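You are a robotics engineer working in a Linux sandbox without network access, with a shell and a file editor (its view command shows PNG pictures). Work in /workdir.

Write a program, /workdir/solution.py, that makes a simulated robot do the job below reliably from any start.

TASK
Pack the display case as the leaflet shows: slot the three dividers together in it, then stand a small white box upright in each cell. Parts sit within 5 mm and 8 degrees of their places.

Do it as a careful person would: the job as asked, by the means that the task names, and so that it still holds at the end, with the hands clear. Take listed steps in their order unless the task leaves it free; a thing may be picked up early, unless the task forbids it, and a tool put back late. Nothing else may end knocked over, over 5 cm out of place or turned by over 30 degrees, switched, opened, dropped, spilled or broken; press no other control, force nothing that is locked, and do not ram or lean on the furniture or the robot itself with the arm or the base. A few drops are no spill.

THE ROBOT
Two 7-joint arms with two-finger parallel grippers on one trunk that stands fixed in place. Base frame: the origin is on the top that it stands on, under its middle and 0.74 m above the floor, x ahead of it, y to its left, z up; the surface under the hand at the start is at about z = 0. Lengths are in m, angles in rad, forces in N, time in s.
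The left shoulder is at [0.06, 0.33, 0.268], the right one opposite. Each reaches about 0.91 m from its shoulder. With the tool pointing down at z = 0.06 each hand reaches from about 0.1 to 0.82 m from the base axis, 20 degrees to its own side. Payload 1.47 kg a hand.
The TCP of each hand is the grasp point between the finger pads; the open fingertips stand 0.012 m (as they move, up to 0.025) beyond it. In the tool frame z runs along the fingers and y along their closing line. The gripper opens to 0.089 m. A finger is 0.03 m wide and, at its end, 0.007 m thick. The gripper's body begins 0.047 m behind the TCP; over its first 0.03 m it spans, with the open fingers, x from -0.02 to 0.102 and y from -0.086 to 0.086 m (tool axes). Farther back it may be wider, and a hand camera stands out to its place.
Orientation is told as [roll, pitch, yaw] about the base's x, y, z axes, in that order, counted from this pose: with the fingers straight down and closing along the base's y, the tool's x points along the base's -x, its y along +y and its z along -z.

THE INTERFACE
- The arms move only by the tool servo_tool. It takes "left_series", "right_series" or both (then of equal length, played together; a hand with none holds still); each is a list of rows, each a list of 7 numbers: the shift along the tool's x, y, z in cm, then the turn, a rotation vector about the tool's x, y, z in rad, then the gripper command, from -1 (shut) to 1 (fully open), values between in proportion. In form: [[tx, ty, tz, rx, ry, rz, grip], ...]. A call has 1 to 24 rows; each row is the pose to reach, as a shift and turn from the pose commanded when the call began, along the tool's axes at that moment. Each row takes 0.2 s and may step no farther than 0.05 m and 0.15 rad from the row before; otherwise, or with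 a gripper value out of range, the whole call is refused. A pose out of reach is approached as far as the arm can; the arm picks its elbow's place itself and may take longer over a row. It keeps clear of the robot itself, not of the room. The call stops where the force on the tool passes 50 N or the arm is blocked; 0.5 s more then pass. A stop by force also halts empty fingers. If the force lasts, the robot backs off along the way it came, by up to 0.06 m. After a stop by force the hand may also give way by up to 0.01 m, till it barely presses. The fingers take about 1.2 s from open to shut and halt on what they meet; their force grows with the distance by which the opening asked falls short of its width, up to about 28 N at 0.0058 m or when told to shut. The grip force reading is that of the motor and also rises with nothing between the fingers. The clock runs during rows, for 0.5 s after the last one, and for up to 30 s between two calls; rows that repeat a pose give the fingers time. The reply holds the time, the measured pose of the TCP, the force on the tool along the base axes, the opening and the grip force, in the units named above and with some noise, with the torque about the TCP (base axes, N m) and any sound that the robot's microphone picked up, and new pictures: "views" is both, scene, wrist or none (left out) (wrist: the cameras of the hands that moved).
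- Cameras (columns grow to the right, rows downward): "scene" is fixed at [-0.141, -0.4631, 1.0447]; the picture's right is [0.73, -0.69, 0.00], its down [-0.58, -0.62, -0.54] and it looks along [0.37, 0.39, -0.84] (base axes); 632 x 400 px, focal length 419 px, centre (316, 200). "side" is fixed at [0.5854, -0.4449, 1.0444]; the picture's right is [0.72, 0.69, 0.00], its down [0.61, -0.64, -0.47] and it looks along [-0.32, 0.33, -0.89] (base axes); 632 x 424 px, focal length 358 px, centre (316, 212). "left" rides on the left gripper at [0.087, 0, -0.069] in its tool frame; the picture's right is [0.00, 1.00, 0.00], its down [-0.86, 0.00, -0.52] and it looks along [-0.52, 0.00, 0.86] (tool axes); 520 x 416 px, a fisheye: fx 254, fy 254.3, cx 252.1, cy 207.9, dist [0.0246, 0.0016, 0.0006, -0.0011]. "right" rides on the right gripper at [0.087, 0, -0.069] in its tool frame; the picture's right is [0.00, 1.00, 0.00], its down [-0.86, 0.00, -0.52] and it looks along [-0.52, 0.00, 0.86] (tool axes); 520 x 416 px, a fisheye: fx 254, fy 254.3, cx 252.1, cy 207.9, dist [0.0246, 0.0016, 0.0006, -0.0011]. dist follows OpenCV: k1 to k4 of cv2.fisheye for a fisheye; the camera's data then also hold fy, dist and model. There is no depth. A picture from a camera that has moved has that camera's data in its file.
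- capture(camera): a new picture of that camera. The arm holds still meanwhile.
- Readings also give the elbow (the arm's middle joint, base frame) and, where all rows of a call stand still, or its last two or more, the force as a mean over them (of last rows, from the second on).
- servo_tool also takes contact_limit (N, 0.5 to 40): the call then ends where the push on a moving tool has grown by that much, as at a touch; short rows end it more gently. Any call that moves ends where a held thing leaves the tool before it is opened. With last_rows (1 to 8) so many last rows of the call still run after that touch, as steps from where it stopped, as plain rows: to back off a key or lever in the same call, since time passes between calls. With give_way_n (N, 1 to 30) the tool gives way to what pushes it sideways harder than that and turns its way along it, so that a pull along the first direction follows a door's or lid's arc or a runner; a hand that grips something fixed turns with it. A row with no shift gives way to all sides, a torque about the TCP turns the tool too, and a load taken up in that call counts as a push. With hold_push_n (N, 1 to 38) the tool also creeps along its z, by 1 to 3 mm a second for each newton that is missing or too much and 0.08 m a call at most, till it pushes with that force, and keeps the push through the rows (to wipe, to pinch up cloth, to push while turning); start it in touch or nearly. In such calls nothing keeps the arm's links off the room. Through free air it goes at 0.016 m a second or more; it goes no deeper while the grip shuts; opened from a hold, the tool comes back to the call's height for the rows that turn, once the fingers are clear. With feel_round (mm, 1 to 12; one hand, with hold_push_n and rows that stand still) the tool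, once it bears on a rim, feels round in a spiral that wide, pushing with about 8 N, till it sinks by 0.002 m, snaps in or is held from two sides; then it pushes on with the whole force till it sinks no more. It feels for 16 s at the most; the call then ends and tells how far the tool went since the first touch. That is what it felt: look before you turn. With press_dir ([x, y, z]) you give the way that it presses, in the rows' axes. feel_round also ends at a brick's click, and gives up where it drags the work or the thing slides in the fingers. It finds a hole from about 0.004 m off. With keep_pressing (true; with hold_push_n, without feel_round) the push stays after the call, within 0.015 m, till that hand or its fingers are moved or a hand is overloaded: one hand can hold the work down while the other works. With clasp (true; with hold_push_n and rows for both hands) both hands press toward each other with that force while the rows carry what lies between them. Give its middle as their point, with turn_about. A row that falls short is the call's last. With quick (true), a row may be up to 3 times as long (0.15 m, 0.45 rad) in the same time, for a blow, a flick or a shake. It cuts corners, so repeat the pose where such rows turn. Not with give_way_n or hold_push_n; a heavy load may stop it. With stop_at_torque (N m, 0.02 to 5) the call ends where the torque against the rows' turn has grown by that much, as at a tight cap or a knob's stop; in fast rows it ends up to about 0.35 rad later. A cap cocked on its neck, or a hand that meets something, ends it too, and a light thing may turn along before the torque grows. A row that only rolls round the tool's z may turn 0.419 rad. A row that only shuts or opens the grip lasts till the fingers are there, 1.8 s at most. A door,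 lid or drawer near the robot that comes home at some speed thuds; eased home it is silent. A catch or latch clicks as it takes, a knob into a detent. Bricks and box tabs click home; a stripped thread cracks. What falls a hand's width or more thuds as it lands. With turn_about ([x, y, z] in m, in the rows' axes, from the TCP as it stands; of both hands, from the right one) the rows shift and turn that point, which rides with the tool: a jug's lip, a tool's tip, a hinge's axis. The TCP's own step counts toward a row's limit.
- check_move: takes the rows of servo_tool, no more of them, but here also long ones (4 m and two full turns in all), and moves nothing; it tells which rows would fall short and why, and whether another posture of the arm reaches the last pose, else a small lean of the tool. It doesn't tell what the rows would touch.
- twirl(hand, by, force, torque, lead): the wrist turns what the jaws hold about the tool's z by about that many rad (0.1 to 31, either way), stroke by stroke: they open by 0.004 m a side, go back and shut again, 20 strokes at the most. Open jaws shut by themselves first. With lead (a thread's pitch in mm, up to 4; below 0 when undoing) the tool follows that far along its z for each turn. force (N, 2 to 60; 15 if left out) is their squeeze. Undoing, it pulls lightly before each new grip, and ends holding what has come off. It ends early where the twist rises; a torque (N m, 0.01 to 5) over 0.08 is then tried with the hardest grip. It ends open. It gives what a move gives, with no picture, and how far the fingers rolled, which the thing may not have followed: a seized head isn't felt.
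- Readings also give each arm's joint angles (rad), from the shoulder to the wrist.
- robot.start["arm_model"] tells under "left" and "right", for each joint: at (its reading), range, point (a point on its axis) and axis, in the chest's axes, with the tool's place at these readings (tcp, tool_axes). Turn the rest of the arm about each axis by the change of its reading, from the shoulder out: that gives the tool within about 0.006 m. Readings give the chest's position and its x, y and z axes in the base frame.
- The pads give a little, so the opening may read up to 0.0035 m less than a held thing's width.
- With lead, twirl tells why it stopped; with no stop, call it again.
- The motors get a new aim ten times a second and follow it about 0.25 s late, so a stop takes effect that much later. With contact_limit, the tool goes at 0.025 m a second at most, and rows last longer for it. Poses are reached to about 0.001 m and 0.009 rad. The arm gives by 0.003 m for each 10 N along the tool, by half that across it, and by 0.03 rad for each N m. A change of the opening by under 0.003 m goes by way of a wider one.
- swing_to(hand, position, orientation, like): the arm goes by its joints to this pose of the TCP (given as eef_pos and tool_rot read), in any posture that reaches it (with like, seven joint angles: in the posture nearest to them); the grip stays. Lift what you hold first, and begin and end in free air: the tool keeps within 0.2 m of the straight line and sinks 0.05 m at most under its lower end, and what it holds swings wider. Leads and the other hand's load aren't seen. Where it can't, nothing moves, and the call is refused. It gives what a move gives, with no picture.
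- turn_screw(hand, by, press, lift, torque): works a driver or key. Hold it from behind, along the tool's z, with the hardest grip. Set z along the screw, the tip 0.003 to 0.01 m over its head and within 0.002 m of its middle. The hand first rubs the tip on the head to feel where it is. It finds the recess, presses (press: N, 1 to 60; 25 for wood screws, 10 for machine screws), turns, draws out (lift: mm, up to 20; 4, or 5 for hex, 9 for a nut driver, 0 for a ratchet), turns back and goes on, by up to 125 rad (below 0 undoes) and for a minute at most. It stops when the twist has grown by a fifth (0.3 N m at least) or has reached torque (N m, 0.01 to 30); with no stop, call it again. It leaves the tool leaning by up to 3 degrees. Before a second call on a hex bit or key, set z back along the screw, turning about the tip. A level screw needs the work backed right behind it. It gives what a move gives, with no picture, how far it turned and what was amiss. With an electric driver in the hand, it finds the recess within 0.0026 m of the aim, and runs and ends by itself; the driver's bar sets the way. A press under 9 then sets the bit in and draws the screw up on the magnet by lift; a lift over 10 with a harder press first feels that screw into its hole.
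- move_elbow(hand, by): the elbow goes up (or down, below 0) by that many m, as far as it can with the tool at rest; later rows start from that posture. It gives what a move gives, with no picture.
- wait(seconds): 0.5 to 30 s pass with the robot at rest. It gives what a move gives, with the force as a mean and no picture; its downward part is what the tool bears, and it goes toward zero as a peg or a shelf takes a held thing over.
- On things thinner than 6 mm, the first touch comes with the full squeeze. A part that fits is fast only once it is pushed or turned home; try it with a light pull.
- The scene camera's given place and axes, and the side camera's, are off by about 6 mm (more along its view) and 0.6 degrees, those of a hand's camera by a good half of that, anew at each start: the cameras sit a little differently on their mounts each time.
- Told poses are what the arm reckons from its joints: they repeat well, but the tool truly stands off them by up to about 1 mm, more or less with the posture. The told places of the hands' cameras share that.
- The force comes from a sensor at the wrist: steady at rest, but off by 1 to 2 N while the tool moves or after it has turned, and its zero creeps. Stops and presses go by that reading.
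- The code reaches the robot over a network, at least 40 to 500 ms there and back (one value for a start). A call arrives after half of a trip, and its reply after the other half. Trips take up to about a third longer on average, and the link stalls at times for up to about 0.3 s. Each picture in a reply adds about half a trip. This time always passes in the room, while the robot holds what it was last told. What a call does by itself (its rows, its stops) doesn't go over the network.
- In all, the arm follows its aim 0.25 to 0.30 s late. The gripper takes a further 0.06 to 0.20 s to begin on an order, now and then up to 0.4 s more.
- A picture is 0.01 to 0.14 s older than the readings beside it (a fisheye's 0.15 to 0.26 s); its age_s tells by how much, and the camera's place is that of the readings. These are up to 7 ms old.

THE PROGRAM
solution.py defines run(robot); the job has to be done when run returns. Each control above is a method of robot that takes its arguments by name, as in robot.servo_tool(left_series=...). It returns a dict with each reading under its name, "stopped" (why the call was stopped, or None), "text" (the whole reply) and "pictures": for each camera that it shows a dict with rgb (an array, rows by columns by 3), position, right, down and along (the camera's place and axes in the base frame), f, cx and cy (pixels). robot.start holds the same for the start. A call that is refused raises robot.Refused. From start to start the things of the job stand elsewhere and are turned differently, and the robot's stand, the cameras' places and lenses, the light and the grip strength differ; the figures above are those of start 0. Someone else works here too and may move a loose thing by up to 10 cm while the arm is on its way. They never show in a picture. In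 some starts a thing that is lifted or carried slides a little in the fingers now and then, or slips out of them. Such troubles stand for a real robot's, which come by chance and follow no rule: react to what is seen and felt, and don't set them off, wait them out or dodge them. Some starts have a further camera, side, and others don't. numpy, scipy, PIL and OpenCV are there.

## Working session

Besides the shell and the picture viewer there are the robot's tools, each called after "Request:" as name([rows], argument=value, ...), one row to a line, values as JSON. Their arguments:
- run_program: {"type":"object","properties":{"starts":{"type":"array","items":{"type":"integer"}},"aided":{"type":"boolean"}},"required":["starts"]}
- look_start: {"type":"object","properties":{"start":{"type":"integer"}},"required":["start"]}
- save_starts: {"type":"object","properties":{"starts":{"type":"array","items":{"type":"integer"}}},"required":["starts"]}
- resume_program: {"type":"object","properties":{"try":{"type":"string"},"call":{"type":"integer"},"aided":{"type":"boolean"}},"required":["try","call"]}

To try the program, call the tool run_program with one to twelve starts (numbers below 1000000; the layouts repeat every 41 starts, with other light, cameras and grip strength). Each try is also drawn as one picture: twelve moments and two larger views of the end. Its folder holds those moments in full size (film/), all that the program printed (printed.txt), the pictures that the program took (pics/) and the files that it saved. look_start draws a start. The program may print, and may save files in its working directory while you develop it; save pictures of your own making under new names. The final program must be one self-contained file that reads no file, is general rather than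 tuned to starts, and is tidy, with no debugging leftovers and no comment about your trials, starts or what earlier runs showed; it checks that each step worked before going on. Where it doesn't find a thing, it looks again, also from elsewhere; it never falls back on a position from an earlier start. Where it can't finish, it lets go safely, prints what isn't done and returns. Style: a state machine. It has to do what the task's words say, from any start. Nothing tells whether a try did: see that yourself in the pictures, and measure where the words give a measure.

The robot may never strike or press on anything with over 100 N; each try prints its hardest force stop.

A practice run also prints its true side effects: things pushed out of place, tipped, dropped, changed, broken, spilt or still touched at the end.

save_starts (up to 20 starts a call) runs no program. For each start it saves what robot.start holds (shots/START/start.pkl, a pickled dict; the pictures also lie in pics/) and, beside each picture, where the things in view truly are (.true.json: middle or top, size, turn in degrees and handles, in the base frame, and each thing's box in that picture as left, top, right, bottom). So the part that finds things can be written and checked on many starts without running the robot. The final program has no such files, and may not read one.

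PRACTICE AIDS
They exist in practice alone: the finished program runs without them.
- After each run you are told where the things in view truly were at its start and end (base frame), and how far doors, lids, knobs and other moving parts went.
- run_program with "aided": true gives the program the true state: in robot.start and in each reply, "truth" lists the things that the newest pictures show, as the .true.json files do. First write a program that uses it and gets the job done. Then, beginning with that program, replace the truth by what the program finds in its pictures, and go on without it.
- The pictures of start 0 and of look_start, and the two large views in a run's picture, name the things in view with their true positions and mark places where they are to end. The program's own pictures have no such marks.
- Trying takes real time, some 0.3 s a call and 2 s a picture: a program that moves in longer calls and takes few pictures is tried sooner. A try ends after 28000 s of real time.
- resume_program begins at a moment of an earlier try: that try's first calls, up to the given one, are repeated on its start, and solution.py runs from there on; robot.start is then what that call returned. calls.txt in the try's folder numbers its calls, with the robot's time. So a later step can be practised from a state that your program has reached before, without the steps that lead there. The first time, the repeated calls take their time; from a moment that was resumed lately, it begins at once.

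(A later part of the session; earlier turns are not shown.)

Request:
run_program(starts=[100,101,102,103,104,105,106,107,108,109,110,111], aided=true)

```text
start 100: the program ran to its end; ended at 893 s after 487 calls; force stops 0; side effects: cocktail box broken; cocktail box is still touched; picture: runs/017_start100/film.png
truly, at the start (base frame, m): short divider middle [0.155, 0.122, 0.052], turned -127.0 degrees; long divider middle [0.205, 0.085, 0.052], turned -127.0 degrees; long divider middle [0.254, 0.048, 0.052], turned -127.0 degrees; small white box middle [0.07, -0.553, 0.058], turned -54.0 degrees; small white box middle [0.305, -0.639, 0.058], turned -97.0 degrees; small white box middle [0.31, -0.482, 0.058], turned -39.0 degrees; small white box middle [0.445, -0.626, 0.058], turned -6.0 degrees; small white box middle [0.454, -0.495, 0.058], turned -59.0 degrees; small white box middle [0.431, -0.722, 0.058], turned -172.0 degrees; leaflet middle [0.613, -0.119, 0.133], turned -96.0 degrees; display case middle [0.285, -0.25, 0.04], turned -90.0 degrees; divider stand middle [0.205, 0.085, 0.015], turned -127.0 degrees
truly, at the end (base frame, m): short divider middle [0.284, -0.249, 0.047], turned -180.0 degrees; long divider middle [0.313, -0.249, 0.047], turned -92.0 degrees; long divider middle [0.256, -0.25, 0.047], turned -89.0 degrees; small white box middle [0.07, -0.553, 0.058], turned -54.0 degrees; small white box middle [0.305, -0.639, 0.203], turned -97.0 degrees; small white box middle [0.397, 0.059, 0.026], turned -171.0 degrees; small white box middle [0.343, -0.311, 0.061], turned -90.0 degrees; small white box middle [0.342, -0.189, 0.061], turned 89.0 degrees; small white box middle [0.431, -0.722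, 0.058], turned -172.0 degrees; marker pen middle [0.62, -0.82, 0.009], turned -25.0 degrees
Setback: the box is not in the fingers, which stand 0 mm apart
Setback: the box is not in the fingers, which stand 0 mm apart
Setback: the left hand did not get hold of the box

start 101: the program ran to its end; ended at 779 s after 441 calls; force stops 0; side effects: cocktail box is still touched; picture: runs/017_start101/film.png
truly, at the start (base frame, m): short divider middle [0.178, 0.518, 0.052], turned -68.0 degrees; long divider middle [0.235, 0.542, 0.052], turned -68.0 degrees; long divider middle [0.293, 0.565, 0.052], turned -68.0 degrees; small white box middle [0.106, 0.131, 0.058], turned 15.0 degrees; small white box middle [0.092, -0.087, 0.058], turned -93.0 degrees; small white box middle [0.265, -0.058, 0.058], turned 106.0 degrees; small white box middle [0.365, -0.218, 0.058], turned -64.0 degrees; small white box middle [0.526, 0.051, 0.058], turned -79.0 degrees; small white box middle [0.525, -0.176, 0.058], turned -62.0 degrees; divider stand middle [0.235, 0.542, 0.015], turned -68.0 degrees; display case middle [0.285, 0.25, 0.04], turned -90.0 degrees
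truly, at the end (base frame, m): short divider middle [0.286, 0.25, 0.047], turned 180.0 degrees; long divider middle [0.314, 0.25, 0.047], turned 90.0 degrees; long divider middle [0.257, 0.251, 0.047], turned -90.0 degrees; small white box middle [0.106, 0.13, 0.203], turned 15.0 degrees; small white box middle [0.087, -0.086, 0.058], turned -145.0 degrees; small white box middle [0.265, -0.058, 0.058], turned 106.0 degrees; small white box middle [0.365, -0.218, 0.058], turned -64.0 degrees; small white box middle [0.343, 0.312, 0.061], turned -90.0 degrees; small white box middle [0.525, -0.176, 0.058], turned -62.0 degrees; display case middle [0.286, 0.25, 0.04], turned -90.0 degrees
Setback: the long divider is not in the fingers, which stand 0 mm apart
Setback: the box is not in the fingers, which stand 0 mm apart
Setback: the box is not in the fingers, which stand 54 mm apart

start 102: the program ran to its end; ended at 1948 s after 995 calls; force stops 0; side effects: none; picture: runs/017_start102/film.png
truly, at the start (base frame, m): short divider middle [0.182, 0.538, 0.052], turned -76.0 degrees; long divider middle [0.242, 0.553, 0.052], turned -76.0 degrees; long divider middle [0.303, 0.568, 0.052], turned -76.0 degrees; small white box middle [0.177, 0.038, 0.058], turned -145.0 degrees; small white box middle [0.107, -0.133, 0.058], turned 56.0 degrees; small white box middle [0.338, -0.004, 0.058], turned -95.0 degrees; small white box middle [0.306, -0.195, 0.058], turned -119.0 degrees; small white box middle [0.49, -0.012, 0.058], turned -16.0 degrees; small white box middle [0.437, -0.212, 0.058], turned 68.0 degrees; leaflet middle [0.555, 0.302, 0.133], turned -81.0 degrees; divider stand middle [0.242, 0.553, 0.015], turned -76.0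 degrees; display case middle [0.285, 0.25, 0.04], turned -90.0 degrees
truly, at the end (base frame, m): short divider middle [0.285, 0.249, 0.047], turned 180.0 degrees; long divider middle [0.313, 0.249, 0.047], turned -92.0 degrees; long divider middle [0.257, 0.249, 0.047], turned 90.0 degrees; small white box middle [0.34, 0.188, 0.061], turned -90.0 degrees; small white box middle [0.168, -0.176, 0.025], turned 60.0 degrees; small white box middle [0.343, 0.31, 0.061], turned -90.0 degrees; small white box middle [0.268, -0.17, 0.058], turned 64.0 degrees; small white box middle [0.501, -0.016, 0.058], turned -22.0 degrees; small white box middle [0.372, -0.15, 0.025], turned 77.0 degrees
Setback: the box is not in the fingers, which stand 0 mm apart
Setback: the box is not in the fingers, which stand 0 mm apart
Setback: the box has slid in the fingers
Setback: the box has slid in the fingers
Setback: the box is not in the fingers, which stand 0 mm apart
Setback: the box is not in the fingers, which stand 0 mm apart
Setback: the box is not in the fingers, which stand 0 mm apart

start 103: the program ran to its end; ended at 1042 s after 489 calls; force stops 0; side effects: none; picture: runs/017_start103/film.png
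truly, at the start (base frame, m): short divider middle [0.318, 0.604, 0.052], turned -101.0 degrees; long divider middle [0.379, 0.592, 0.052], turned -101.0 degrees; long divider middle [0.44, 0.58, 0.052], turned -101.0 degrees; small white box middle [0.079, 0.119, 0.058], turned -5.0 degrees; small white box middle [0.114, -0.145, 0.058], turned -44.0 degrees; small white box middle [0.253, -0.024, 0.058], turned 161.0 degrees; small white box middle [0.385, -0.009, 0.058], turned 64.0 degrees; small white box middle [0.45, 0.277, 0.058], turned -84.0 degrees; small white box middle [0.436, -0.18, 0.058], turned -68.0 degrees; divider stand middle [0.379, 0.592, 0.015], turned -101.0 degrees; display case middle [0.285, 0.25, 0.04], turned -90.0 degrees; leaflet middle [0.607, 0.284, 0.133], turned -92.0 degrees
truly, at the end (base frame, m): short divider middle [0.284, 0.251, 0.047], turned -180.0 degrees; long divider middle [0.312, -0.334, 0.002], turned -154.0 degrees; long divider middle [0.44, 0.58, 0.052], turned -101.0 degrees; small white box middle [0.079, 0.119, 0.058], turned -5.0 degrees; small white box middle [0.114, -0.145, 0.058], turned -44.0 degrees; small white box middle [0.2, 0.009, 0.058], turned 159.0 degrees; small white box middle [0.395, -0.013, 0.058], turned 56.0 degrees; small white box middle [0.45, 0.277, 0.058], turned -84.0 degrees; small white box middle [0.436, -0.18, 0.058], turned -68.0 degrees
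Setback: the long divider is not in the fingers, which stand 0 mm apart
Setback: the long divider is not in the fingers, which stand 40 mm apart
Setback: the long divider is not in the fingers, which stand 3 mm apart
Setback: the left hand did not get hold of the long divider
Setback: the left hand did not get hold of the long divider
Setback: the left hand did not get hold of the long divider
Setback: the left hand did not get hold of the long divider
Setback: the left hand did not get hold of the long divider
Not in place: the far long divider, the near long divider, the far left box, the far right box, the near left box, the near right box, the middle left box, the middle right box.

start 104: the program ran to its end; ended at 865 s after 504 calls; force stops 0; side effects: cocktail box is still touched; picture: runs/017_start104/film.png
truly, at the start (base frame, m): short divider middle [0.229, 0.377, 0.052], turned -63.0 degrees; long divider middle [0.285, 0.405, 0.052], turned -63.0 degrees; long divider middle [0.34, 0.434, 0.052], turned -63.0 degrees; small white box middle [0.354, -0.014, 0.058], turned 86.0 degrees; small white box middle [0.206, -0.301, 0.058], turned -50.0 degrees; small white box middle [0.275, -0.154, 0.058], turned 40.0 degrees; small white box middle [0.471, -0.335, 0.058], turned -146.0 degrees; small white box middle [0.449, -0.189, 0.058], turned -74.0 degrees; small white box middle [0.043, -0.158, 0.058], turned -170.0 degrees; leaflet middle [0.532, 0.116, 0.133], turned -89.0 degrees; display case middle [0.185, 0.1, 0.04], turned -90.0 degrees; divider stand middle [0.285, 0.405, 0.015], turned -63.0 degrees
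truly, at the end (base frame, m): short divider middle [0.186, 0.101, 0.047], turned 0.0 degrees; long divider middle [0.157, 0.101, 0.047], turned 90.0 degrees; long divider middle [0.214, 0.101, 0.047], turned -90.0 degrees; small white box middle [0.354, -0.014, 0.058], turned 86.0 degrees; small white box middle [0.206, -0.301, 0.058], turned -50.0 degrees; small white box middle [0.275, -0.154, 0.058], turned 40.0 degrees; small white box middle [0.472, -0.336, 0.203], turned -147.0 degrees; small white box middle [0.449, -0.189, 0.058], turned -74.0 degrees; small white box middle [0.241, 0.162, 0.061], turned -90.0 degrees; marker pen middle [0.52, -0.47, 0.009], turned -25.0 degrees
Setback: the long divider is not in the fingers, which stand 0 mm apart
Setback: the box is not in the fingers, which stand 0 mm apart

start 105: the program ran to its end; ended at 819 s after 415 calls; force stops 0; side effects: cocktail box is still touched; picture: runs/017_start105/film.png
truly, at the start (base frame, m): short divider middle [0.16, 0.588, 0.052], turned -115.0 degrees; long divider middle [0.217, 0.563, 0.052], turned -115.0 degrees; long divider middle [0.273, 0.537, 0.052], turned -115.0 degrees; small white box middle [0.116, 0.041, 0.058], turned -76.0 degrees; small white box middle [0.2, -0.174, 0.058], turned 161.0 degrees; small white box middle [0.447, 0.191, 0.058], turned -105.0 degrees; small white box middle [0.328, -0.185, 0.058], turned -86.0 degrees; small white box middle [0.314, -0.022, 0.058], turned -68.0 degrees; small white box middle [0.544, -0.029, 0.058], turned 79.0 degrees; display case middle [0.285, 0.25, 0.04], turned -90.0 degrees; divider stand middle [0.217, 0.563, 0.015], turned -115.0 degrees; leaflet middle [0.604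, 0.302, 0.133], turned -90.0 degrees
truly, at the end (base frame, m): short divider middle [0.283, 0.251, 0.047], turned -180.0 degrees; long divider middle [0.312, 0.251, 0.047], turned -90.0 degrees; long divider middle [0.254, 0.251, 0.047], turned 90.0 degrees; small white box middle [0.116, 0.041, 0.058], turned -76.0 degrees; small white box middle [0.34, 0.312, 0.061], turned 90.0 degrees; small white box middle [0.44, 0.189, 0.025], turned -89.0 degrees; small white box middle [0.328, -0.185, 0.058], turned -86.0 degrees; small white box middle [0.314, -0.022, 0.058], turned -68.0 degrees; small white box middle [0.544, -0.029, 0.202], turned 80.0 degrees; leaflet middle [0.605, 0.302, 0.133], turned -90.0 degrees; marker pen middle [0.62, -0.32, 0.009], turned -25.0 degrees; display case middle [0.284, 0.25, 0.04], turned -90.0 degrees
Setback: the long divider is not in the fingers, which stand 0 mm apart
Setback: the box is not in the fingers, which stand 0 mm apart

start 106: the program ran to its end; ended at 737 s after 402 calls; force stops 0; side effects: cocktail box is still touched; picture: runs/017_start106/film.png
truly, at the start (base frame, m): short divider middle [0.258, 0.35, 0.052], turned -116.0 degrees; long divider middle [0.314, 0.323, 0.052], turned -116.0 degrees; long divider middle [0.37, 0.296, 0.052], turned -116.0 degrees; small white box middle [0.103, -0.209, 0.058], turned 13.0 degrees; small white box middle [0.214, -0.485, 0.058], turned 57.0 degrees; small white box middle [0.3, -0.249, 0.058], turned 156.0 degrees; small white box middle [0.351, -0.425, 0.058], turned -90.0 degrees; small white box middle [0.438, -0.251, 0.058], turned -125.0 degrees; small white box middle [0.514, -0.408, 0.058], turned 35.0 degrees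; leaflet middle [0.611, 0.038, 0.133], turned -91.0 degrees; display case middle [0.285, 0.0, 0.04], turned -90.0 degrees; marker pen middle [0.62, -0.57, 0.009], turned -25.0 degrees
truly, at the end (base frame, m): short divider middle [0.286, 0.0, 0.047], turned 0.0 degrees; long divider middle [0.314, -0.001, 0.047], turned 90.0 degrees; long divider middle [0.258, 0.0, 0.047], turned -90.0 degrees; small white box middle [0.103, -0.209, 0.058], turned 13.0 degrees; small white box middle [0.214, -0.485, 0.058], turned 57.0 degrees; small white box middle [0.299, -0.249, 0.203], turned 155.0 degrees; small white box middle [0.351, -0.425, 0.058], turned -90.0 degrees; small white box middle [0.343, 0.061, 0.061], turned -90.0 degrees; small white box middle [0.453, -0.118, 0.025], turned 90.0 degrees; display case middle [0.286, 0.0, 0.04], turned -90.0 degrees
Setback: the short divider is not in the fingers, which stand 0 mm apart
Setback: the box is not in the fingers, which stand 0 mm apart

start 107: the program ran to its end; ended at 1254 s after 530 calls; force stops 2, the hardest at 50 N; side effects: none; picture: runs/017_start107/film.png
truly, at the start (base frame, m): short divider middle [0.281, 0.581, 0.052], turned -121.0 degrees; long divider middle [0.334, 0.549, 0.052], turned -121.0 degrees; long divider middle [0.387, 0.517, 0.052], turned -121.0 degrees; small white box middle [0.148, -0.021, 0.058], turned 19.0 degrees; small white box middle [0.327, -0.094, 0.058], turned -2.0 degrees; small white box middle [0.383, 0.02, 0.058], turned -93.0 degrees; small white box middle [0.078, -0.14, 0.058], turned -93.0 degrees; small white box middle [0.284, -0.19, 0.058], turned 6.0 degrees; small white box middle [0.475, -0.198, 0.058],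 turned -36.0 degrees; divider stand middle [0.334, 0.549, 0.015], turned -121.0 degrees; display case middle [0.285, 0.25, 0.04], turned -90.0 degrees; leaflet middle [0.636, 0.309, 0.133], turned -90.0 degrees
truly, at the end (base frame, m): short divider middle [0.286, 0.251, 0.047], turned 180.0 degrees; long divider middle [0.314, 0.252, 0.047], turned 90.0 degrees; long divider middle [0.538, 0.493, 0.002], turned -116.0 degrees; small white box middle [0.148, -0.021, 0.058], turned 19.0 degrees; small white box middle [0.327, -0.094, 0.058], turned -2.0 degrees; small white box middle [0.383, 0.02, 0.058], turned -93.0 degrees; small white box middle [0.078, -0.14, 0.058], turned -93.0 degrees; small white box middle [0.284, -0.19, 0.058], turned 6.0 degrees; small white box middle [0.475, -0.198, 0.058], turned -36.0 degrees
Setback: the long divider is not in the fingers, which stand 0 mm apart
Setback: the long divider is not in the fingers, which stand 10 mm apart
Setback: the long divider is not in the fingers, which stand 0 mm apart
Setback: the left hand met something on its way to the long divider
Setback: the long divider is not where it was
Setback: the long divider is not in the fingers, which stand 0 mm apart
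Setback: the left hand met something on its way to the long divider
Setback: the long divider is not in the fingers, which stand 0 mm apart
Not in place: the near long divider, the far left box, the far right box, the near left box, the near right box, the middle left box, the middle right box.

start 108: the program ran to its end; ended at 711 s after 414 calls; force stops 0; side effects: cocktail box is still touched; picture: runs/017_start108/film.png
truly, at the start (base frame, m): short divider middle [0.286, 0.517, 0.052], turned -97.0 degrees; long divider middle [0.348, 0.51, 0.052], turned -97.0 degrees; long divider middle [0.41, 0.502, 0.052], turned -97.0 degrees; small white box middle [0.206, -0.006, 0.058], turned 104.0 degrees; small white box middle [0.079, -0.18, 0.058], turned -154.0 degrees; small white box middle [0.428, 0.138, 0.058], turned 97.0 degrees; small white box middle [0.271, -0.228, 0.058], turned 95.0 degrees; small white box middle [0.319, -0.021, 0.058], turned -57.0 degrees; small white box middle [0.509, -0.138, 0.058], turned -13.0 degrees; leaflet middle [0.578, 0.327, 0.133], turned -92.0 degrees; divider stand middle [0.348, 0.51, 0.015], turned -97.0 degrees; display case middle [0.285, 0.25, 0.04], turned -90.0 degrees
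truly, at the end (base frame, m): short divider middle [0.285, 0.25, 0.047], turned 0.0 degrees; long divider middle [0.313, 0.25, 0.047], turned -90.0 degrees; long divider middle [0.256, 0.25, 0.047], turned 90.0 degrees; small white box middle [0.206, -0.006, 0.058], turned 104.0 degrees; small white box middle [0.165, -0.195, 0.025], turned -147.0 degrees; small white box middle [0.428, 0.138, 0.058], turned 97.0 degrees; small white box middle [0.271, -0.228, 0.058], turned 95.0 degrees; small white box middle [0.341, 0.312, 0.061], turned -90.0 degrees; small white box middle [0.508, -0.139, 0.203], turned -13.0 degrees; marker pen middle [0.62, -0.32, 0.009], turned -25.0 degrees
Setback: the short divider is not in the fingers, which stand 0 mm apart
Setback: the box is not in the fingers, which stand 0 mm apart

start 109: the program ran to its end; ended at 772 s after 417 calls; force stops 0; side effects: cocktail box is still touched; picture: runs/017_start109/film.png
truly, at the start (base frame, m): short divider middle [0.335, 0.198, 0.052], turned -102.0 degrees; long divider middle [0.395, 0.186, 0.052], turned -102.0 degrees; long divider middle [0.456, 0.173, 0.052], turned -102.0 degrees; small white box middle [0.121, -0.448, 0.058], turned -156.0 degrees; small white box middle [0.146, -0.642, 0.058], turned 9.0 degrees; small white box middle [0.295, -0.383, 0.058], turned 9.0 degrees; small white box middle [0.302, -0.551, 0.058], turned -88.0 degrees; small white box middle [0.442, -0.303, 0.058], turned 57.0 degrees; small white box middle [0.473, -0.457, 0.058], turned -56.0 degrees; display case middle [0.285, -0.15, 0.04], turned -90.0 degrees; leaflet middle [0.619, -0.127, 0.133], turned -89.0 degrees; divider stand middle [0.395,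 0.186, 0.015], turned -102.0 degrees
truly, at the end (base frame, m): short divider middle [0.286, -0.15, 0.047], turned -180.0 degrees; long divider middle [0.314, -0.15, 0.047], turned -90.0 degrees; long divider middle [0.257, -0.15, 0.047], turned -90.0 degrees; small white box middle [0.121, -0.448, 0.058], turned -156.0 degrees; small white box middle [0.146, -0.642, 0.058], turned 9.0 degrees; small white box middle [0.295, -0.383, 0.203], turned 9.0 degrees; small white box middle [0.342, -0.088, 0.061], turned 90.0 degrees; small white box middle [0.442, -0.303, 0.058], turned 57.0 degrees; small white box middle [0.455, -0.119, 0.025], turned 89.0 degrees; display case middle [0.285, -0.149, 0.04], turned -90.0 degrees; leaflet middle [0.619, -0.127, 0.133], turned -89.0 degrees
Setback: the short divider is not in the fingers, which stand 0 mm apart
Setback: the box is not in the fingers, which stand 0 mm apart

start 110: the program ran to its end; ended at 836 s after 446 calls; force stops 0; side effects: cocktail box broken; cocktail box is still touched; picture: runs/017_start110/film.png
truly, at the start (base frame, m): short divider middle [0.186, 0.097, 0.052], turned -67.0 degrees; long divider middle [0.243, 0.121, 0.052], turned -67.0 degrees; long divider middle [0.3, 0.145, 0.052], turned -67.0 degrees; small white box middle [0.09, -0.496, 0.058], turned -70.0 degrees; small white box middle [0.161, -0.707, 0.058], turned -67.0 degrees; small white box middle [0.254, -0.53, 0.058], turned 92.0 degrees; small white box middle [0.317, -0.666, 0.058], turned -95.0 degrees; small white box middle [0.426, -0.457, 0.058], turned 2.0 degrees; small white box middle [0.478, -0.577, 0.058], turned 58.0 degrees; leaflet middle [0.625, -0.178, 0.133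], turned -89.0 degrees; divider stand middle [0.243, 0.121, 0.015], turned -67.0 degrees; display case middle [0.285, -0.25, 0.04], turned -90.0 degrees
truly, at the end (base frame, m): short divider middle [0.286, -0.25, 0.047], turned 0.0 degrees; long divider middle [0.314, -0.25, 0.047], turned -90.0 degrees; long divider middle [0.257, -0.25, 0.047], turned -90.0 degrees; small white box middle [0.09, -0.496, 0.058], turned -70.0 degrees; small white box middle [0.161, -0.707, 0.058], turned -67.0 degrees; small white box middle [0.342, -0.189, 0.061], turned -90.0 degrees; small white box middle [0.317, -0.666, 0.058], turned -95.0 degrees; small white box middle [0.426, -0.457, 0.203], turned 2.0 degrees; small white box middle [0.383, 0.026, 0.027], turned 13.0 degrees; display case middle [0.286, -0.25, 0.04], turned -90.0 degrees; leaflet middle [0.626, -0.178, 0.133], turned -89.0 degrees
Setback: the long divider is not in the fingers, which stand 0 mm apart
Setback: the box is not in the fingers, which stand 0 mm apart
Setback: the left hand did not get hold of the box

start 111: the program ran to its end; ended at 860 s after 494 calls; force stops 0; side effects: cocktail box broken; cocktail box is still touched; picture: runs/017_start111/film.png
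truly, at the start (base frame, m): short divider middle [0.205, 0.033, 0.052], turned -73.0 degrees; long divider middle [0.264, 0.052, 0.052], turned -73.0 degrees; long divider middle [0.324, 0.07, 0.052], turned -73.0 degrees; small white box middle [0.09, -0.459, 0.058], turned -175.0 degrees; small white box middle [0.106, -0.568, 0.058], turned 93.0 degrees; small white box middle [0.34, -0.496, 0.058], turned 36.0 degrees; small white box middle [0.213, -0.603, 0.058], turned -117.0 degrees; small white box middle [0.507, -0.561, 0.058], turned 27.0 degrees; small white box middle [0.317, -0.737, 0.058], turned -162.0 degrees; leaflet middle [0.57, -0.159, 0.133], turned -101.0 degrees; divider stand middle [0.264, 0.052, 0.015], turned -73.0 degrees; display case middle [0.285, -0.25, 0.04], turned -90.0 degrees
truly, at the end (base frame, m): short divider middle [0.285, -0.25, 0.047], turned 0.0 degrees; long divider middle [0.314, -0.25, 0.047], turned 90.0 degrees; long divider middle [0.256, -0.251, 0.047], turned -90.0 degrees; small white box middle [0.09, -0.459, 0.058], turned -175.0 degrees; small white box middle [0.406, -0.046, 0.035], turned -1.0 degrees; small white box middle [0.342, -0.498, 0.202], turned 35.0 degrees; small white box middle [0.213, -0.603, 0.058], turned -117.0 degrees; small white box middle [0.342, -0.188, 0.061], turned 90.0 degrees; small white box middle [0.317, -0.737, 0.058], turned -162.0 degrees; display case middle [0.285, -0.25, 0.04], turned -90.0 degrees; leaflet middle [0.57, -0.159, 0.133], turned -101.0 degrees
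Setback: the long divider is not in the fingers, which stand 0 mm apart
Setback: the box is not in the fingers, which stand 0 mm apart
Setback: the left hand did not get hold of the box
```

```bash
cd /workdir/runs; cat > ../dev/o.sh <<'EOF'
# usage: o.sh run starts...
r=$1; shift; for s in $@; do echo "== $s"; grep -vE "^begin|calibrate_cameras|find_parts \[\]|stop insert|misses 0|recover .* -> search|search .* -> find_fallen|-> judge|level .* -> bring|which stand 0 mm" /workdir/runs/${r}_start$s/out.txt | cut -c1-190; done
EOF
sh ../dev/o.sh 017 100 110 111 101
```

```text
== 100
117 #15 choose the short divider right cost 0.1 lean 0.0 off 0 [155.7 121.4] 
217 #22 choose the far long divider right cost 0.0 lean 0.0 off -30 [205.4  84.3] 
282 #29 choose the near long divider right cost 0.2 lean 0.0 off -30 [255.   47.1] 
352 #36 choose the far left box right cost 0.0 lean 0.0 off 0 [ 455.4 -496.5] 
   HEARD thud
DROP box 3 of 21 [ 432.3 -436.9]
   found box 1.04 [ 415. -485.   62.] tilt 30 err [ 1.  -0.9  0.2 -0.7]
   found box 0.97 [ 414. -484.   62.] tilt 30 err [ 0.5  0.5  0.2 -0.8]
438 #46 rescue seize right first 0 cost 0.1 slant 0.5 at [-10.    0.   58.1] suits True
476 #46 seize right -> show
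   found box 0.62 [330. -31. 299.] tilt 2 err [ 0.3 -0.5  0.3  0.7]
   corrected [-2.1  0.  -1.2] [ 0.   1.5 -0. ] err [ 0.8 -0.4  0.3  0.4]
494 #48 show right -> level
   hold #52 0.65 [0. 0. 0. 0. 0.]
552 #52 choose the far right box right cost 0.0 lean 0.0 off 0 [ 310.1 -482.4] 
DROP box 5 of 7 [ 337.6 -335.3]
   found box 1.02 [ 414. -445.   56.] tilt 90 err [ 1.6  0.  -2.2 -0.2]
   found box 0.97 [ 412. -445.   56.] tilt 90 err [-0.1 -0.3 -2.4  0.4]
638 #62 rescue seize right first 0 cost 1.3 slant 0.0 at [58.1  0.  10. ] suits False
672 #62 seize right -> show
   found box 0.60 [329. -30. 300.] tilt 88 err [-0.  -0.5  0.5 -0.6]
   corrected [1.4 0.  1.8] [ 0.  -1.4  0. ] err [ 0.3  0.1  0.5 -0.6]
691 #64 show right -> hand_over
   HEARD crack
>>> Setback: the left hand did not get hold of the box
   HEARD thud
   found box 1.22 [401.  61.  28.] tilt 90 err [ 3.6  1.9  2.5 -0. ]
   found box 1.16 [398.  59.  24.] tilt 90 err [ 0.7  0.3 -2.2  0.3]
787 #70 rescue choose 
787 #70 choose the far right box right cost 0.0 lean 0.0 off 0 [ 447.5 -626.7] 
867 #77 choose the near left box right cost 0.1 lean 0.0 off 0 [ 305.6 -640.4] 
DONE ok
real s 1059 cpu 103
== 110
116 #15 choose the short divider left cost 0.0 lean 0.0 off 0 [186.   97.3] 
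218 #22 choose the far long divider right cost 0.0 lean 0.0 off -30 [243.1 121.4] 
DROP long divider 3 of 10 [264.    1.3]
   found long divider 0.71 [243.  -4.  29.] tilt 61 err [-0.2 -2.5 -0.7 -0.2]
   found long divider 0.85 [242.  -2.  29.] tilt 62 err [-0.6 -1.2 -0.6  0.7]
311 #32 rescue seize right first 0 cost 0.5 slant 1.1 at [65.9 -0.  42.1] suits True
353 #32 seize right -> show
   found long divider 0.62 [332. -33. 302.] tilt 20 err [ 1.  -1.8  0.1 -0.1]
   corrected [-2.9  0.   2. ] [-0.   0.3 -0. ] err [ 1.7 -0.5  0.2 -0.1]
375 #34 show right -> level
427 #38 choose the near long divider right cost 0.2 lean 0.0 off -30 [300.2 145.5] 
494 #45 choose the far left box right cost 0.0 lean 0.0 off 0 [ 479.  -576.5] 
DROP box 20 of 29 [ 379.1 -295.4]
   found box 1.01 [ 471. -233.   57.] tilt 89 err [ 0.2  1.7 -0.8 -0.6]
   found box 0.99 [ 471. -234.   57.] tilt 90 err [-0.3  0.6 -1.1 -0. ]
578 #55 rescue seize right first 0 cost 1.3 slant 0.0 at [-58.1   0.   10. ] suits False
614 #55 seize right -> show
   found box 0.34 [328. -35. 297.] tilt 90 err [-2.9 -4.8 -3.8  0.1]
   corrected [-0.5 -0.  -3.1] [-0.  -0.1 -0. ] err [-0.3 -0.2 -3.8  0.1]
631 #57 show right -> hand_over
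   HEARD crack
>>> Setback: the left hand did not get hold of the box
   HEARD thud
   found box 1.20 [384.  28.  25.] tilt 86 err [ 1.2  1.6 -1.5  0.3]
   found box 1.15 [383.  27.  24.] tilt 87 err [ 0.4  0.5 -3.2  1.1]
724 #63 rescue choose 
724 #63 choose the far left box right cost 0.0 lean 0.0 off 0 [ 255.  -531.5] 
   hold #70 0.68 [0. 0. 0. 0. 0.]
810 #70 choose the far right box right cost 0.0 lean 0.0 off 0 [ 425.8 -457. ] 
DONE ok
real s 1006 cpu 100
== 111
101 #15 choose the short divider left cost 0.0 lean 0.0 off 0 [205.5  32.6] 
193 #22 choose the far long divider right cost 0.0 lean 0.0 off -30 [264.6  51.1] 
DROP long divider 7 of 8 [ 313.1 -220.2]
   found long divider 0.65 [ 358. -201.   89.] tilt 90 err [ 0.9  1.1  0.9 -0.5]
   found long divider 0.69 [ 358. -200.   89.] tilt 90 err [ 0.7  1.6  0.8 -0.2]
276 #32 rescue seize right first 1 cost 1.8 slant 0.1 at [0. 9. 0.] suits False
324 #32 seize right -> show
   found long divider 0.42 [327. -29. 298.] tilt 91 err [-1.1  0.3 -0.4 -0.1]
   corrected [ 2.8 -0.  -2.2] [-0. -1.  0.] err [-1.1  0.2 -0.4 -0.8]
340 #34 show right -> hand_over
385 #34 hand_over left -> show
   found long divider 0.58 [332.  30. 301.] tilt 1 err [ 0.9 -1.5  0.9 -0.1]
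   corrected [-1.7 -0.   1.5] [-0.   0.7  0. ] err [ 0.3 -0.4  0.9 -0.2]
413 #36 show left -> level
465 #40 choose the near long divider right cost 0.2 lean 0.0 off -30 [323.8  69.6] 
536 #47 choose the far left box right cost 0.0 lean 0.0 off 0 [ 105.2 -568.9] 
DROP box 8 of 24 [ 194.1 -425.9]
   found box 0.79 [ 300. -440.   57.] tilt 90 err [ 1.  -0.3 -1.3  0.5]
   found box 0.76 [ 299. -439.   57.] tilt 90 err [ 0.1  0.6 -1.1  0.1]
613 #57 rescue seize right first 0 cost 1.3 slant 0.0 at [ 58.1  -0.  -10. ] suits False
649 #57 seize right -> show
   found box 0.61 [331. -30. 300.] tilt 90 err [ 0.8 -0.4  0.2  0.1]
   corrected [-1.1  0.   1.1] [ 0.   0.4 -0. ] err [ 0.8 -0.3  0.2  0.1]
664 #59 show right -> hand_over
   HEARD crack
>>> Setback: the left hand did not get hold of the box
   HEARD thud
   found box 0.97 [408. -49.  35.] tilt 87 err [ 1.8 -3.1 -0.3  8.6]
   found box 0.94 [406. -45.  30.] tilt 80 err [-0.4  0.8 -4.7  2.4]
750 #65 rescue choose 
750 #65 choose the far left box right cost 0.0 lean 0.0 off 0 [ 507.9 -562.4] 
830 #72 choose the far right box right cost 0.0 lean 0.0 off 0 [ 341.  -496.8] 
DONE ok
real s 1076 cpu 106
== 101
120 #16 choose the short divider left cost 0.3 lean 0.0 off 0 [177.9 516.7] 
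220 #23 choose the far long divider left cost 0.0 lean 0.0 off 30 [235.3 540.2] 
DROP long divider 4 of 8 [288.9 330.1]
   found long divider 0.56 [303. 464.  81.] tilt 51 err [ 1.6 -0.9 -0.4 -0.1]
   found long divider 0.60 [302. 466.  82.] tilt 51 err [0.7 1.  0.6 0.4]
296 #33 rescue seize left first 0 cost 0.3 slant 0.9 at [-70.    0.   38.5] suits True
342 #33 seize left -> show
   found long divider 0.57 [330.  29. 300.] tilt 1 err [-1.1 -2.2 -0.3  0.3]
   corrected [ 1.7  0.  -1.8] [-0.  -0.6 -0. ] err [-1.6 -1.3 -0.3 -0.2]
359 #35 show left -> level
415 #39 choose the near long divider left cost 0.2 lean 0.0 off 30 [292.7 563.7] 
470 #46 choose the far left box left cost 0.0 lean 0.0 off 0 [ 92.6 -86.2] 
   HEARD thud
DROP box 1 of 12 [134.  -20.9]
   found box 0.73 [ 66. -71.  64.] tilt 27 err [ 1.  -0.2  1.8 -1. ]
   found box 0.98 [ 65. -72.  61.] tilt 32 err [-0.4 -0.6 -0.6  3.8]
553 #56 rescue seize right first 0 cost 1.3 slant 0.1 at [10.   0.  58.1] suits True
>>> Setback: the box is not in the fingers, which stand 54 mm apart
   found box 1.10 [ 88. -86.  57.] tilt 1 err [ 0.8 -0.5 -0.9  0.6]
   found box 1.01 [ 88. -86.  57.] tilt 0 err [ 0.9  0.4 -1.1  0.3]
648 #62 choose the far left box left cost 0.0 lean 0.0 off 0 [527.1  50.8] 
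740 #69 choose the far right box right cost 0.0 lean 0.0 off 0 [107.3 130.8] 
DONE ok
real s 963 cpu 104
```

```bash
cd /workdir/runs; awk '$0~/ (57[0-9]|58[0-9]|59[0-9]|60[0-5])\.[0-9]+ ?s/' 017_start101/calls.txt | cut -c1-200 | head -20; head -3 017_start101/calls.txt; sh ../dev/o.sh 017 102 103 107 | grep -v choose.the
```

```text
330 573.6 s swing_to
331 573.8 s check_move
332 576.7 s servo_tool
333 578.0 s swing_to
334 578.2 s check_move
335 579.1 s servo_tool
336 584.7 s servo_tool
337 586.6 s servo_tool
338 589.0 s servo_tool
339 593.7 s servo_tool
340 595.0 s servo_tool
341 596.3 s servo_tool
342 596.5 s check_move
343 599.4 s servo_tool
344 600.9 s wait
345 601.0 s capture
346 601.3 s check_move
347 604.5 s servo_tool
1 1.1 s servo_tool
2 2.6 s servo_tool
3 5.4 s swing_to
== 102
   stop lift row 3 (left hand): the held thing left the tool;  [176.9  37.7 146. ] F [-0.1, -0.3, 0.0]
   found box 0.85 [175.  37.  57.] tilt 1 err [-0.6 -1.8 -1.1  0.6]
   found box 0.86 [176.  38.  58.] tilt 1 err [-0.  -0.5 -0.5  0.7]
DROP box 12 of 13 [342.7 310.6]
   found box 0.71 [342. 308. 108.] tilt 58 err [-0.3 -1.1 -0.3  1.9]
   found box 0.62 [348. 308. 110.] tilt 55 err [ 5.8 -0.8  2.  -0.5]
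585 #56 rescue seize left first 0 cost 0.3 slant 0.6 at [14.1  0.  61.9] suits True
615 #56 seize left -> show
   found box 0.70 [333.  32. 300.] tilt 21 err [ 1.8  1.7  1.2 -1.6]
   corrected [-1.7  0.  -0.2] [ 0.  -1.1  0. ] err [ 1.8  1.7  1.2 -1.6]
640 #58 show left -> level
   hold #60 0.72 [0. 0. 0. 0. 0.]
   hold #61 0.64 [0. 0. 0. 0. 0.]
   hold #62 0.51 [0. 0. 0. 0. 0.]
   miss [0. 0.] 77.7
   hold #63 0.69 [-0.2 -0.2 -1.   3.2  0.5]
   miss [2.5 0. ] 75.8
   hold #64 0.68 [-0.2 -0.2 -1.   3.2  0.5]
   miss [ 2.5 -2.5] 91.5
   hold #65 0.67 [-0.2 -0.2 -1.   3.2  0.5]
   miss [5. 0.] 91.4
   hold #66 0.65 [-0.2 -0.2 -1.   3.2  0.5]
   miss [ 0.  -2.5] 91.1
   hold #67 0.69 [-0.2 -0.2 -1.   3.2  0.5]
   miss [-2.5  0. ] 78.7
   hold #68 0.67 [-0.2 -0.2 -1.   3.2  0.5]
   miss [-2.5 -2.5] 91.1
   hold #69 0.70 [-0.2 -0.2 -1.   3.2  0.5]
   miss [0.  2.5] 77.7
   hold #70 0.66 [-0.2 -0.2 -1.   3.2  0.5]
   miss [7.5 0. ] 91.5
   hold #71 0.70 [-0.2 -0.2 -1.   3.2  0.5]
   miss [2.5 2.5] 77.9
   hold #72 0.40 [-0.2 -0.2 -1.   3.2  0.5]
>>> Setback: the box has slid in the fingers
922 #72 recover left -> show
   found box 0.68 [326.  29. 303.] tilt 19 err [1.3 0.4 2.7 0.5]
   corrected [4.6 0.2 2.2] [-0.2 -1.5 -0.5] err [1.2 0.5 2.7 0.5]
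942 #74 show left -> level
   hold #76 0.69 [0. 0. 0. 0. 0.]
   hold #77 0.69 [0. 0. 0. 0. 0.]
   hold #78 0.67 [0. 0. 0. 0. 0.]
   miss [0. 0.] 77.8
   hold #79 0.59 [0. 0. 0. 0. 0.]
   miss [2.5 0. ] 76.8
   hold #80 0.74 [-0.9  0.4 -1.4  2.  -0.1]
   miss [ 2.5 -2.5] 74.3
   hold #81 0.72 [-0.9  0.4 -1.4  2.  -0.1]
   miss [ 5.  -2.5] 94.9
   hold #82 0.73 [-0.9  0.4 -1.4  2.  -0.1]
   miss [ 2.5 -5. ] 94.8
   hold #83 0.29 [-0.9  0.4 -1.4  2.  -0.1]
>>> Setback: the box has slid in the fingers
1101 #83 recover left -> show
   found box 0.75 [331.  33. 289.] tilt 17 err [ 1.5  2.1  1.  -0.7]
   corrected [-26.2   0.7  -3.4] [ -53.8    0.  -171.7] err [ 2.   1.1  0.9 -0.8]
1126 #85 show left -> hand_over
1126 #85 hand_over left -> lay_aside
   stop lay_aside row 5 (left hand): the held thing left the tool;  [ 242.2 -185.2  181.3] F [-0.3, 0.1, 0.2]
1153 #85 lay_aside left -> search
   found box 1.02 [ 265. -165.   58.] tilt 1 err [-0.7 -1.3 -0.1  0.8]
   found box 0.84 [ 263. -163.   57.] tilt 0 err [-3.   0.8 -0.8  0.4]
   HEARD thud
   found box 1.09 [ 172. -178.   24.] tilt 90 err [-0.1 -0.7 -0.7 -0.4]
   found box 0.86 [ 170. -175.   25.] tilt 90 err [-1.8  2.1 -0.1 -0. ]
   found box 0.94 [ 289. -182.   57.] tilt 5 err [ 5.8 -2.2 -1.2  5. ]
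   found box 0.79 [ 282. -179.   57.] tilt 1 err [-1.2  1.1 -1.5  0.6]
   found box 0.81 [ 169. -177.   23.] tilt 90 err [-3.   0.  -2.3 -0.2]
1420 #109 rescue choose 
   hold #114 0.85 [-0.4 -0.  -5.4 -0.3 -0.1]
   hold #116 0.75 [-0.4 -0.  -5.4 -0.3 -0.1]
   HEARD thud
DROP box 0 of 11 [ 427.9 -175.7]
   found box 1.04 [ 371. -149.   23.] tilt 89 err [-1.4  1.4 -1.6 -1.3]
   found box 1.04 [ 371. -149.   24.] tilt 91 err [-1.   1.5 -0.6  0.5]
   found box 0.62 [ 263. -167.   55.] tilt 3 err [-4.9  2.5 -3.3  2.9]
   found box 0.69 [ 265. -169.   55.] tilt 2 err [-2.5  0.6 -2.9  1.7]
   found box 1.03 [ 371. -149.   24.] tilt 90 err [-0.9  1.4 -0.8 -0.4]
1701 #134 rescue choose 
   stop lift row 3 (right hand): the held thing left the tool; [488.8 -12.2 261.9] F [0.5, 0.0, 0.1]
   found box 0.85 [501. -14.  58.] tilt 2 err [-0.4  1.6 -0.2  1.9]
   found box 0.83 [501. -16.  57.] tilt 1 err [-0.4  0.1 -1.   0.9]
   miss [0. 0.] 87.3
   hold #152 0.89 [-0.8 -0.  -0.1 -2.6 -0.1]
   miss [2.5 0. ] 74.4
   1926 #153 press misses 2
DONE TIME
real s 2102 cpu 238
== 103
   HEARD thud
DROP long divider 1 of 9 [369.  545.8]
   found long divider 0.70 [326. 561.  32.] tilt 90 err [-0.4 -0.6  0.3  0. ]
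   found long divider 0.82 [326. 563.  32.] tilt 90 err [ 0.3  0.6 -0.4 -0.4]
320 #33 rescue seize left first -1 cost 1.8 slant 0.1 at [ 0. -9.  0.] suits False
   stop seize row 6 (left hand): the force on the tool changed  [332.3 562.5  42.3] F [-0.4, 0.1, 0.5]
374 #33 seize left -> show
   found long divider 0.44 [328.  29. 297.] tilt 90 err [-0.7 -0.8 -1.3  0.3]
   corrected [ 1.8  0.  21.4] [180.   -0.   -0.8] err [-0.7 -0.8 -1.3  0. ]
393 #35 show left -> hand_over
   stop hand_over row 4 (left hand): the held thing left the tool;  [329.3  25.1 324.9] F [-0.4, -0.4, 0.1]
   HEARD thud
>>> Setback: the long divider is not in the fingers, which stand 40 mm apart
   found long divider 0.77 [325.  40. 117.] tilt 106 err [-0.2  0.5  3.1  0.5]
   found long divider 0.82 [324.  38. 115.] tilt 106 err [-0.9 -0.6  0.6 -0.1]
   found box 0.34 [233. -31.  75.] tilt 44 err [-19.6  -7.   16.8  44.4]
   found box 0.55 [253. -24.  58.] tilt 1 err [-0.2 -0.1 -0.4  1.1]
   found long divider 0.78 [324.  38. 115.] tilt 106 err [-0.6 -0.5  0.8 -0.4]
549 #49 rescue seize left first -1 cost 1.8 slant 0.3 at [0. 9. 0.] suits False
>>> Setback: the long divider is not in the fingers, which stand 3 mm apart
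   found long divider 0.70 [310. -10.   7.] tilt 92 err [-0.  -0.1  0.6  2.2]
   found long divider 0.69 [310. -11.   7.] tilt 90 err [ 0.  -1.3  1.1  0.1]
   found box 0.82 [200.   8.  57.] tilt 0 err [-1.   0.1 -0.7  0.1]
   found box 1.01 [201.   8.  57.] tilt 0 err [-0.2 -0.1 -0.6  0.2]
   found long divider 0.64 [310. -11.   7.] tilt 90 err [ 0.  -0.8  1.2  0.1]
724 #63 rescue seize right first 1 cost 3.4 slant 0.1 at [80.  9.  0.] suits False
788 #63 seize right -> show
   found long divider 0.46 [329. -33. 299.] tilt 80 err [ 0.3 -3.2 -1.5  0.5]
   corrected [-1.7 -0.   3.2] [-0.1  2.7 -0. ] err [ 2.1 -0.  -1.6 11.1]
805 #65 show right -> hand_over
>>> Setback: the left hand did not get hold of the long divider
834 #65 recover right -> show
   found long divider 0.47 [328. -26. 302.] tilt 77 err [-1.   2.6  0.8  0. ]
   corrected [ 3.3 -0.   4.5] [-0.1  2.1  0. ] err [-1.9  0.9  0.8 13. ]
852 #67 show right -> hand_over
>>> Setback: the left hand did not get hold of the long divider
881 #67 recover right -> show
   found long divider 0.47 [332. -33. 298.] tilt 75 err [-0.  -3.2 -1.2  0.3]
   corrected [-3.6  0.  -1.2] [-0.1  0.9 -0. ] err [ 1.  -1.3 -1.2 14.9]
900 #69 show right -> hand_over
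   stop hand_over row 16 (left hand): the force on the tool changed [325.7  56.9 413.9] F [-0.4, 0.3, 0.3]
>>> Setback: the left hand did not get hold of the long divider
923 #69 recover right -> show
   found long divider 0.48 [327. -35. 297.] tilt 75 err [-3.  -6.4 -4.1 -0.1]
   corrected [ 1.7 -0.  -3.5] [-0. -1.  0.] err [-0.1 -1.1 -4.1 15. ]
941 #71 show right -> hand_over
   stop hand_over row 15 (left hand): the force on the tool changed [325.1  54.5 414.2] F [0.1, -0.2, -0.1]
>>> Setback: the left hand did not get hold of the long divider
965 #71 recover right -> show
   found long divider 0.47 [332. -31. 302.] tilt 75 err [ 1.8 -0.1  0.4  0.6]
   corrected [-1.4  0.   5.7] [ 0.   1.3 -0. ] err [ 1.7 -0.4  0.4 15.7]
983 #73 show right -> hand_over
   stop hand_over row 17 (left hand): the force on the tool changed [327.5  53.4 412.5] F [0.0, 0.0, -0.1]
>>> Setback: the left hand did not get hold of the long divider
   stop finish row 13 (right hand): the force on the tool change [ 238.8 -386.7   44.7] F [-0.1, -0.4, 0.7]
>>> Not in place: the far long divider, the near long divider, the far left box, the far right box, the near left box, the near right box, the middle left box, the middle right box.
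1042 #73 finish right -> None
real s 1196 cpu 146
== 107
   HEARD thud
DROP long divider 0 of 8 [344.5 538.4]
   found long divider 0.30 [284. 219. 104.] tilt 86 err [ -64.8 -269.9   53.1   69.9]
   found long divider 0.18 [219. 231.  49.] tilt 171 err [-130.2 -257.9   -2.3  155.4]
353 #33 examine left -> take_stock
416 #41 find_parts ['long divider'] [('ca', 286, 250), ('le', 609, 309), ('lo', 387, 517), ('bo', 148, -22), ('bo', 77, -141), ('bo', 477, -200), ('bo', 384, 18), ('bo', 286, -190), ('bo', 3
   found long divider 0.46 [345. 492.  53.] tilt 8 err [-3.6  3.2  1.5 -7.9]
   found long divider 0.31 [306. 306. 134.] tilt 72 err [ -43.3 -183.    82.9   56.1]
   found long divider 0.30 [263. 235. 136.] tilt 97 err [ -85.9 -254.    85.3   81.3]
   found long divider 0.24 [303. 189. 115.] tilt 82 err [ -46.3 -299.7   64.2   65.8]
   found long divider 0.14 [331. 146. 142.] tilt 136 err [ -17.9 -343.4   91.4  120.3]
   found long divider 0.22 [317. 129. 130.] tilt 65 err [ -32.4 -359.7   79.4   48.7]
   found long divider 0.28 [309. 179. 124.] tilt 84 err [ -40.1 -309.7   73.5   68.2]
   found long divider 0.40 [348. 489.  50.] tilt 15 err [-0.8  0.3 -1.2 -0.8]
483 #45 rescue seize left first 0 cost 1.0 slant 0.0 at [-90.    0.   38.5] suits True
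>>> Setback: the long divider is not in the fingers, which stand 10 mm apart
   HEARD thud
   found long divider 0.54 [310. 505.  26.] tilt 90 err [-0.6  0.5 -1.5 -2.1]
   found long divider 0.58 [311. 505.  28.] tilt 93 err [0.2 0.2 1.4 0.6]
583 #51 rescue seize left first 0 cost 2.7 slant 0.9 at [117.6   0.    5.9] suits False
583 #51 seize left -> rescue
583 #51 rescue seize left first -1 cost 3.8 slant 0.2 at [100.  -9.   0.] suits False
   stop seize row 7 (left hand): the force on the tool changed  [345.4 596.2  55.4] F [-0.5, 0.0, 0.7]
   stop seize row 4 (left hand): the held thing left the tool;  [345.5 595.5  65.4] F [0.0, 0.1, -0.5]
   found long divider 0.54 [305. 504.  32.] tilt 89 err [-1.5 -0.2  0.  -1.3]
   found long divider 0.58 [307. 504.  32.] tilt 89 err [ 0.1  0.3  0.2 -1.1]
708 #57 rescue seize left first 0 cost 2.7 slant 1.1 at [-70.   -0.  -38.5] suits False
   stop seize row 6 (left hand): the force on the tool passed i [241.4 459.9  38. ] F [0.1, -0.1, -0.1]
>>> Setback: the left hand met something on its way to the long divider
   found long divider 0.54 [307. 504.  31.] tilt 88 err [-0.3 -0.1 -0.8 -1.6]
   found long divider 0.58 [307. 504.  32.] tilt 90 err [-0.4  0.1 -0.4 -0.5]
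805 #63 rescue seize left first 0 cost 1.5 slant 1.1 at [70.  -0.  38.5] suits True
852 #63 seize left -> show
   found long divider 0.54 [336.  33. 302.] tilt 3 err [ 1.8  1.3 -1.  -0.1]
   corrected [-2.4 -0.  -1.9] [-0.  -3.1  0. ] err [ 2.1  0.8 -1.  -0.1]
873 #65 show left -> level
>>> Setback: the long divider is not where it was
   found long divider 0.91 [498. 509.  12.] tilt 76 err [ 0.7 -0.5 -1.   0.6]
   found long divider 0.90 [497. 509.  12.] tilt 76 err [-0.2 -0.3 -0.5  1.1]
992 #76 rescue seize left first 1 cost 2.2 slant 0.1 at [20. -9.  0.] suits False
   stop seize row 3 (left hand): the force on the tool changed  [478.1 495.4  30.2] F [-1.0, 0.0, 3.0]
   found long divider 0.84 [509. 503.   1.] tilt 88 err [-0.4 -0.1 -1.4 -1.5]
   found long divider 0.87 [509. 503.   2.] tilt 90 err [-0.3 -0.2 -0.5  0.1]
1102 #82 rescue seize left first -1 cost 3.8 slant 0.1 at [100.   9.   0.] suits False
   stop seize row 6 (left hand): the force on the tool changed  [553.9 592.7  24.9] F [-0.9, -0.2, 0.6]
>>> Setback: the left hand met something on its way to the long divider
   found long divider 0.84 [508. 502.   2.] tilt 89 err [-0.9 -0.7 -0.3 -1. ]
   found long divider 0.86 [509. 504.   2.] tilt 90 err [ 0.1  0.8 -0.1 -0.2]
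1193 #88 rescue seize left first 1 cost 3.0 slant 0.1 at [60. -9.  0.] suits False
   stop seize row 3 (left hand): the force on the tool changed  [473.1 455.7  19.8] F [-0.8, -0.4, 0.7]
   stop seize row 1 (left hand): the force on the tool passed i [473.4 461.7  32.3] F [-0.4, 0.7, 1.3]
>>> Not in place: the near long divider, the far left box, the far right box, the near left box, the near right box, the middle left box, the middle right box.
1254 #88 finish left -> None
real s 1283 cpu 207
```

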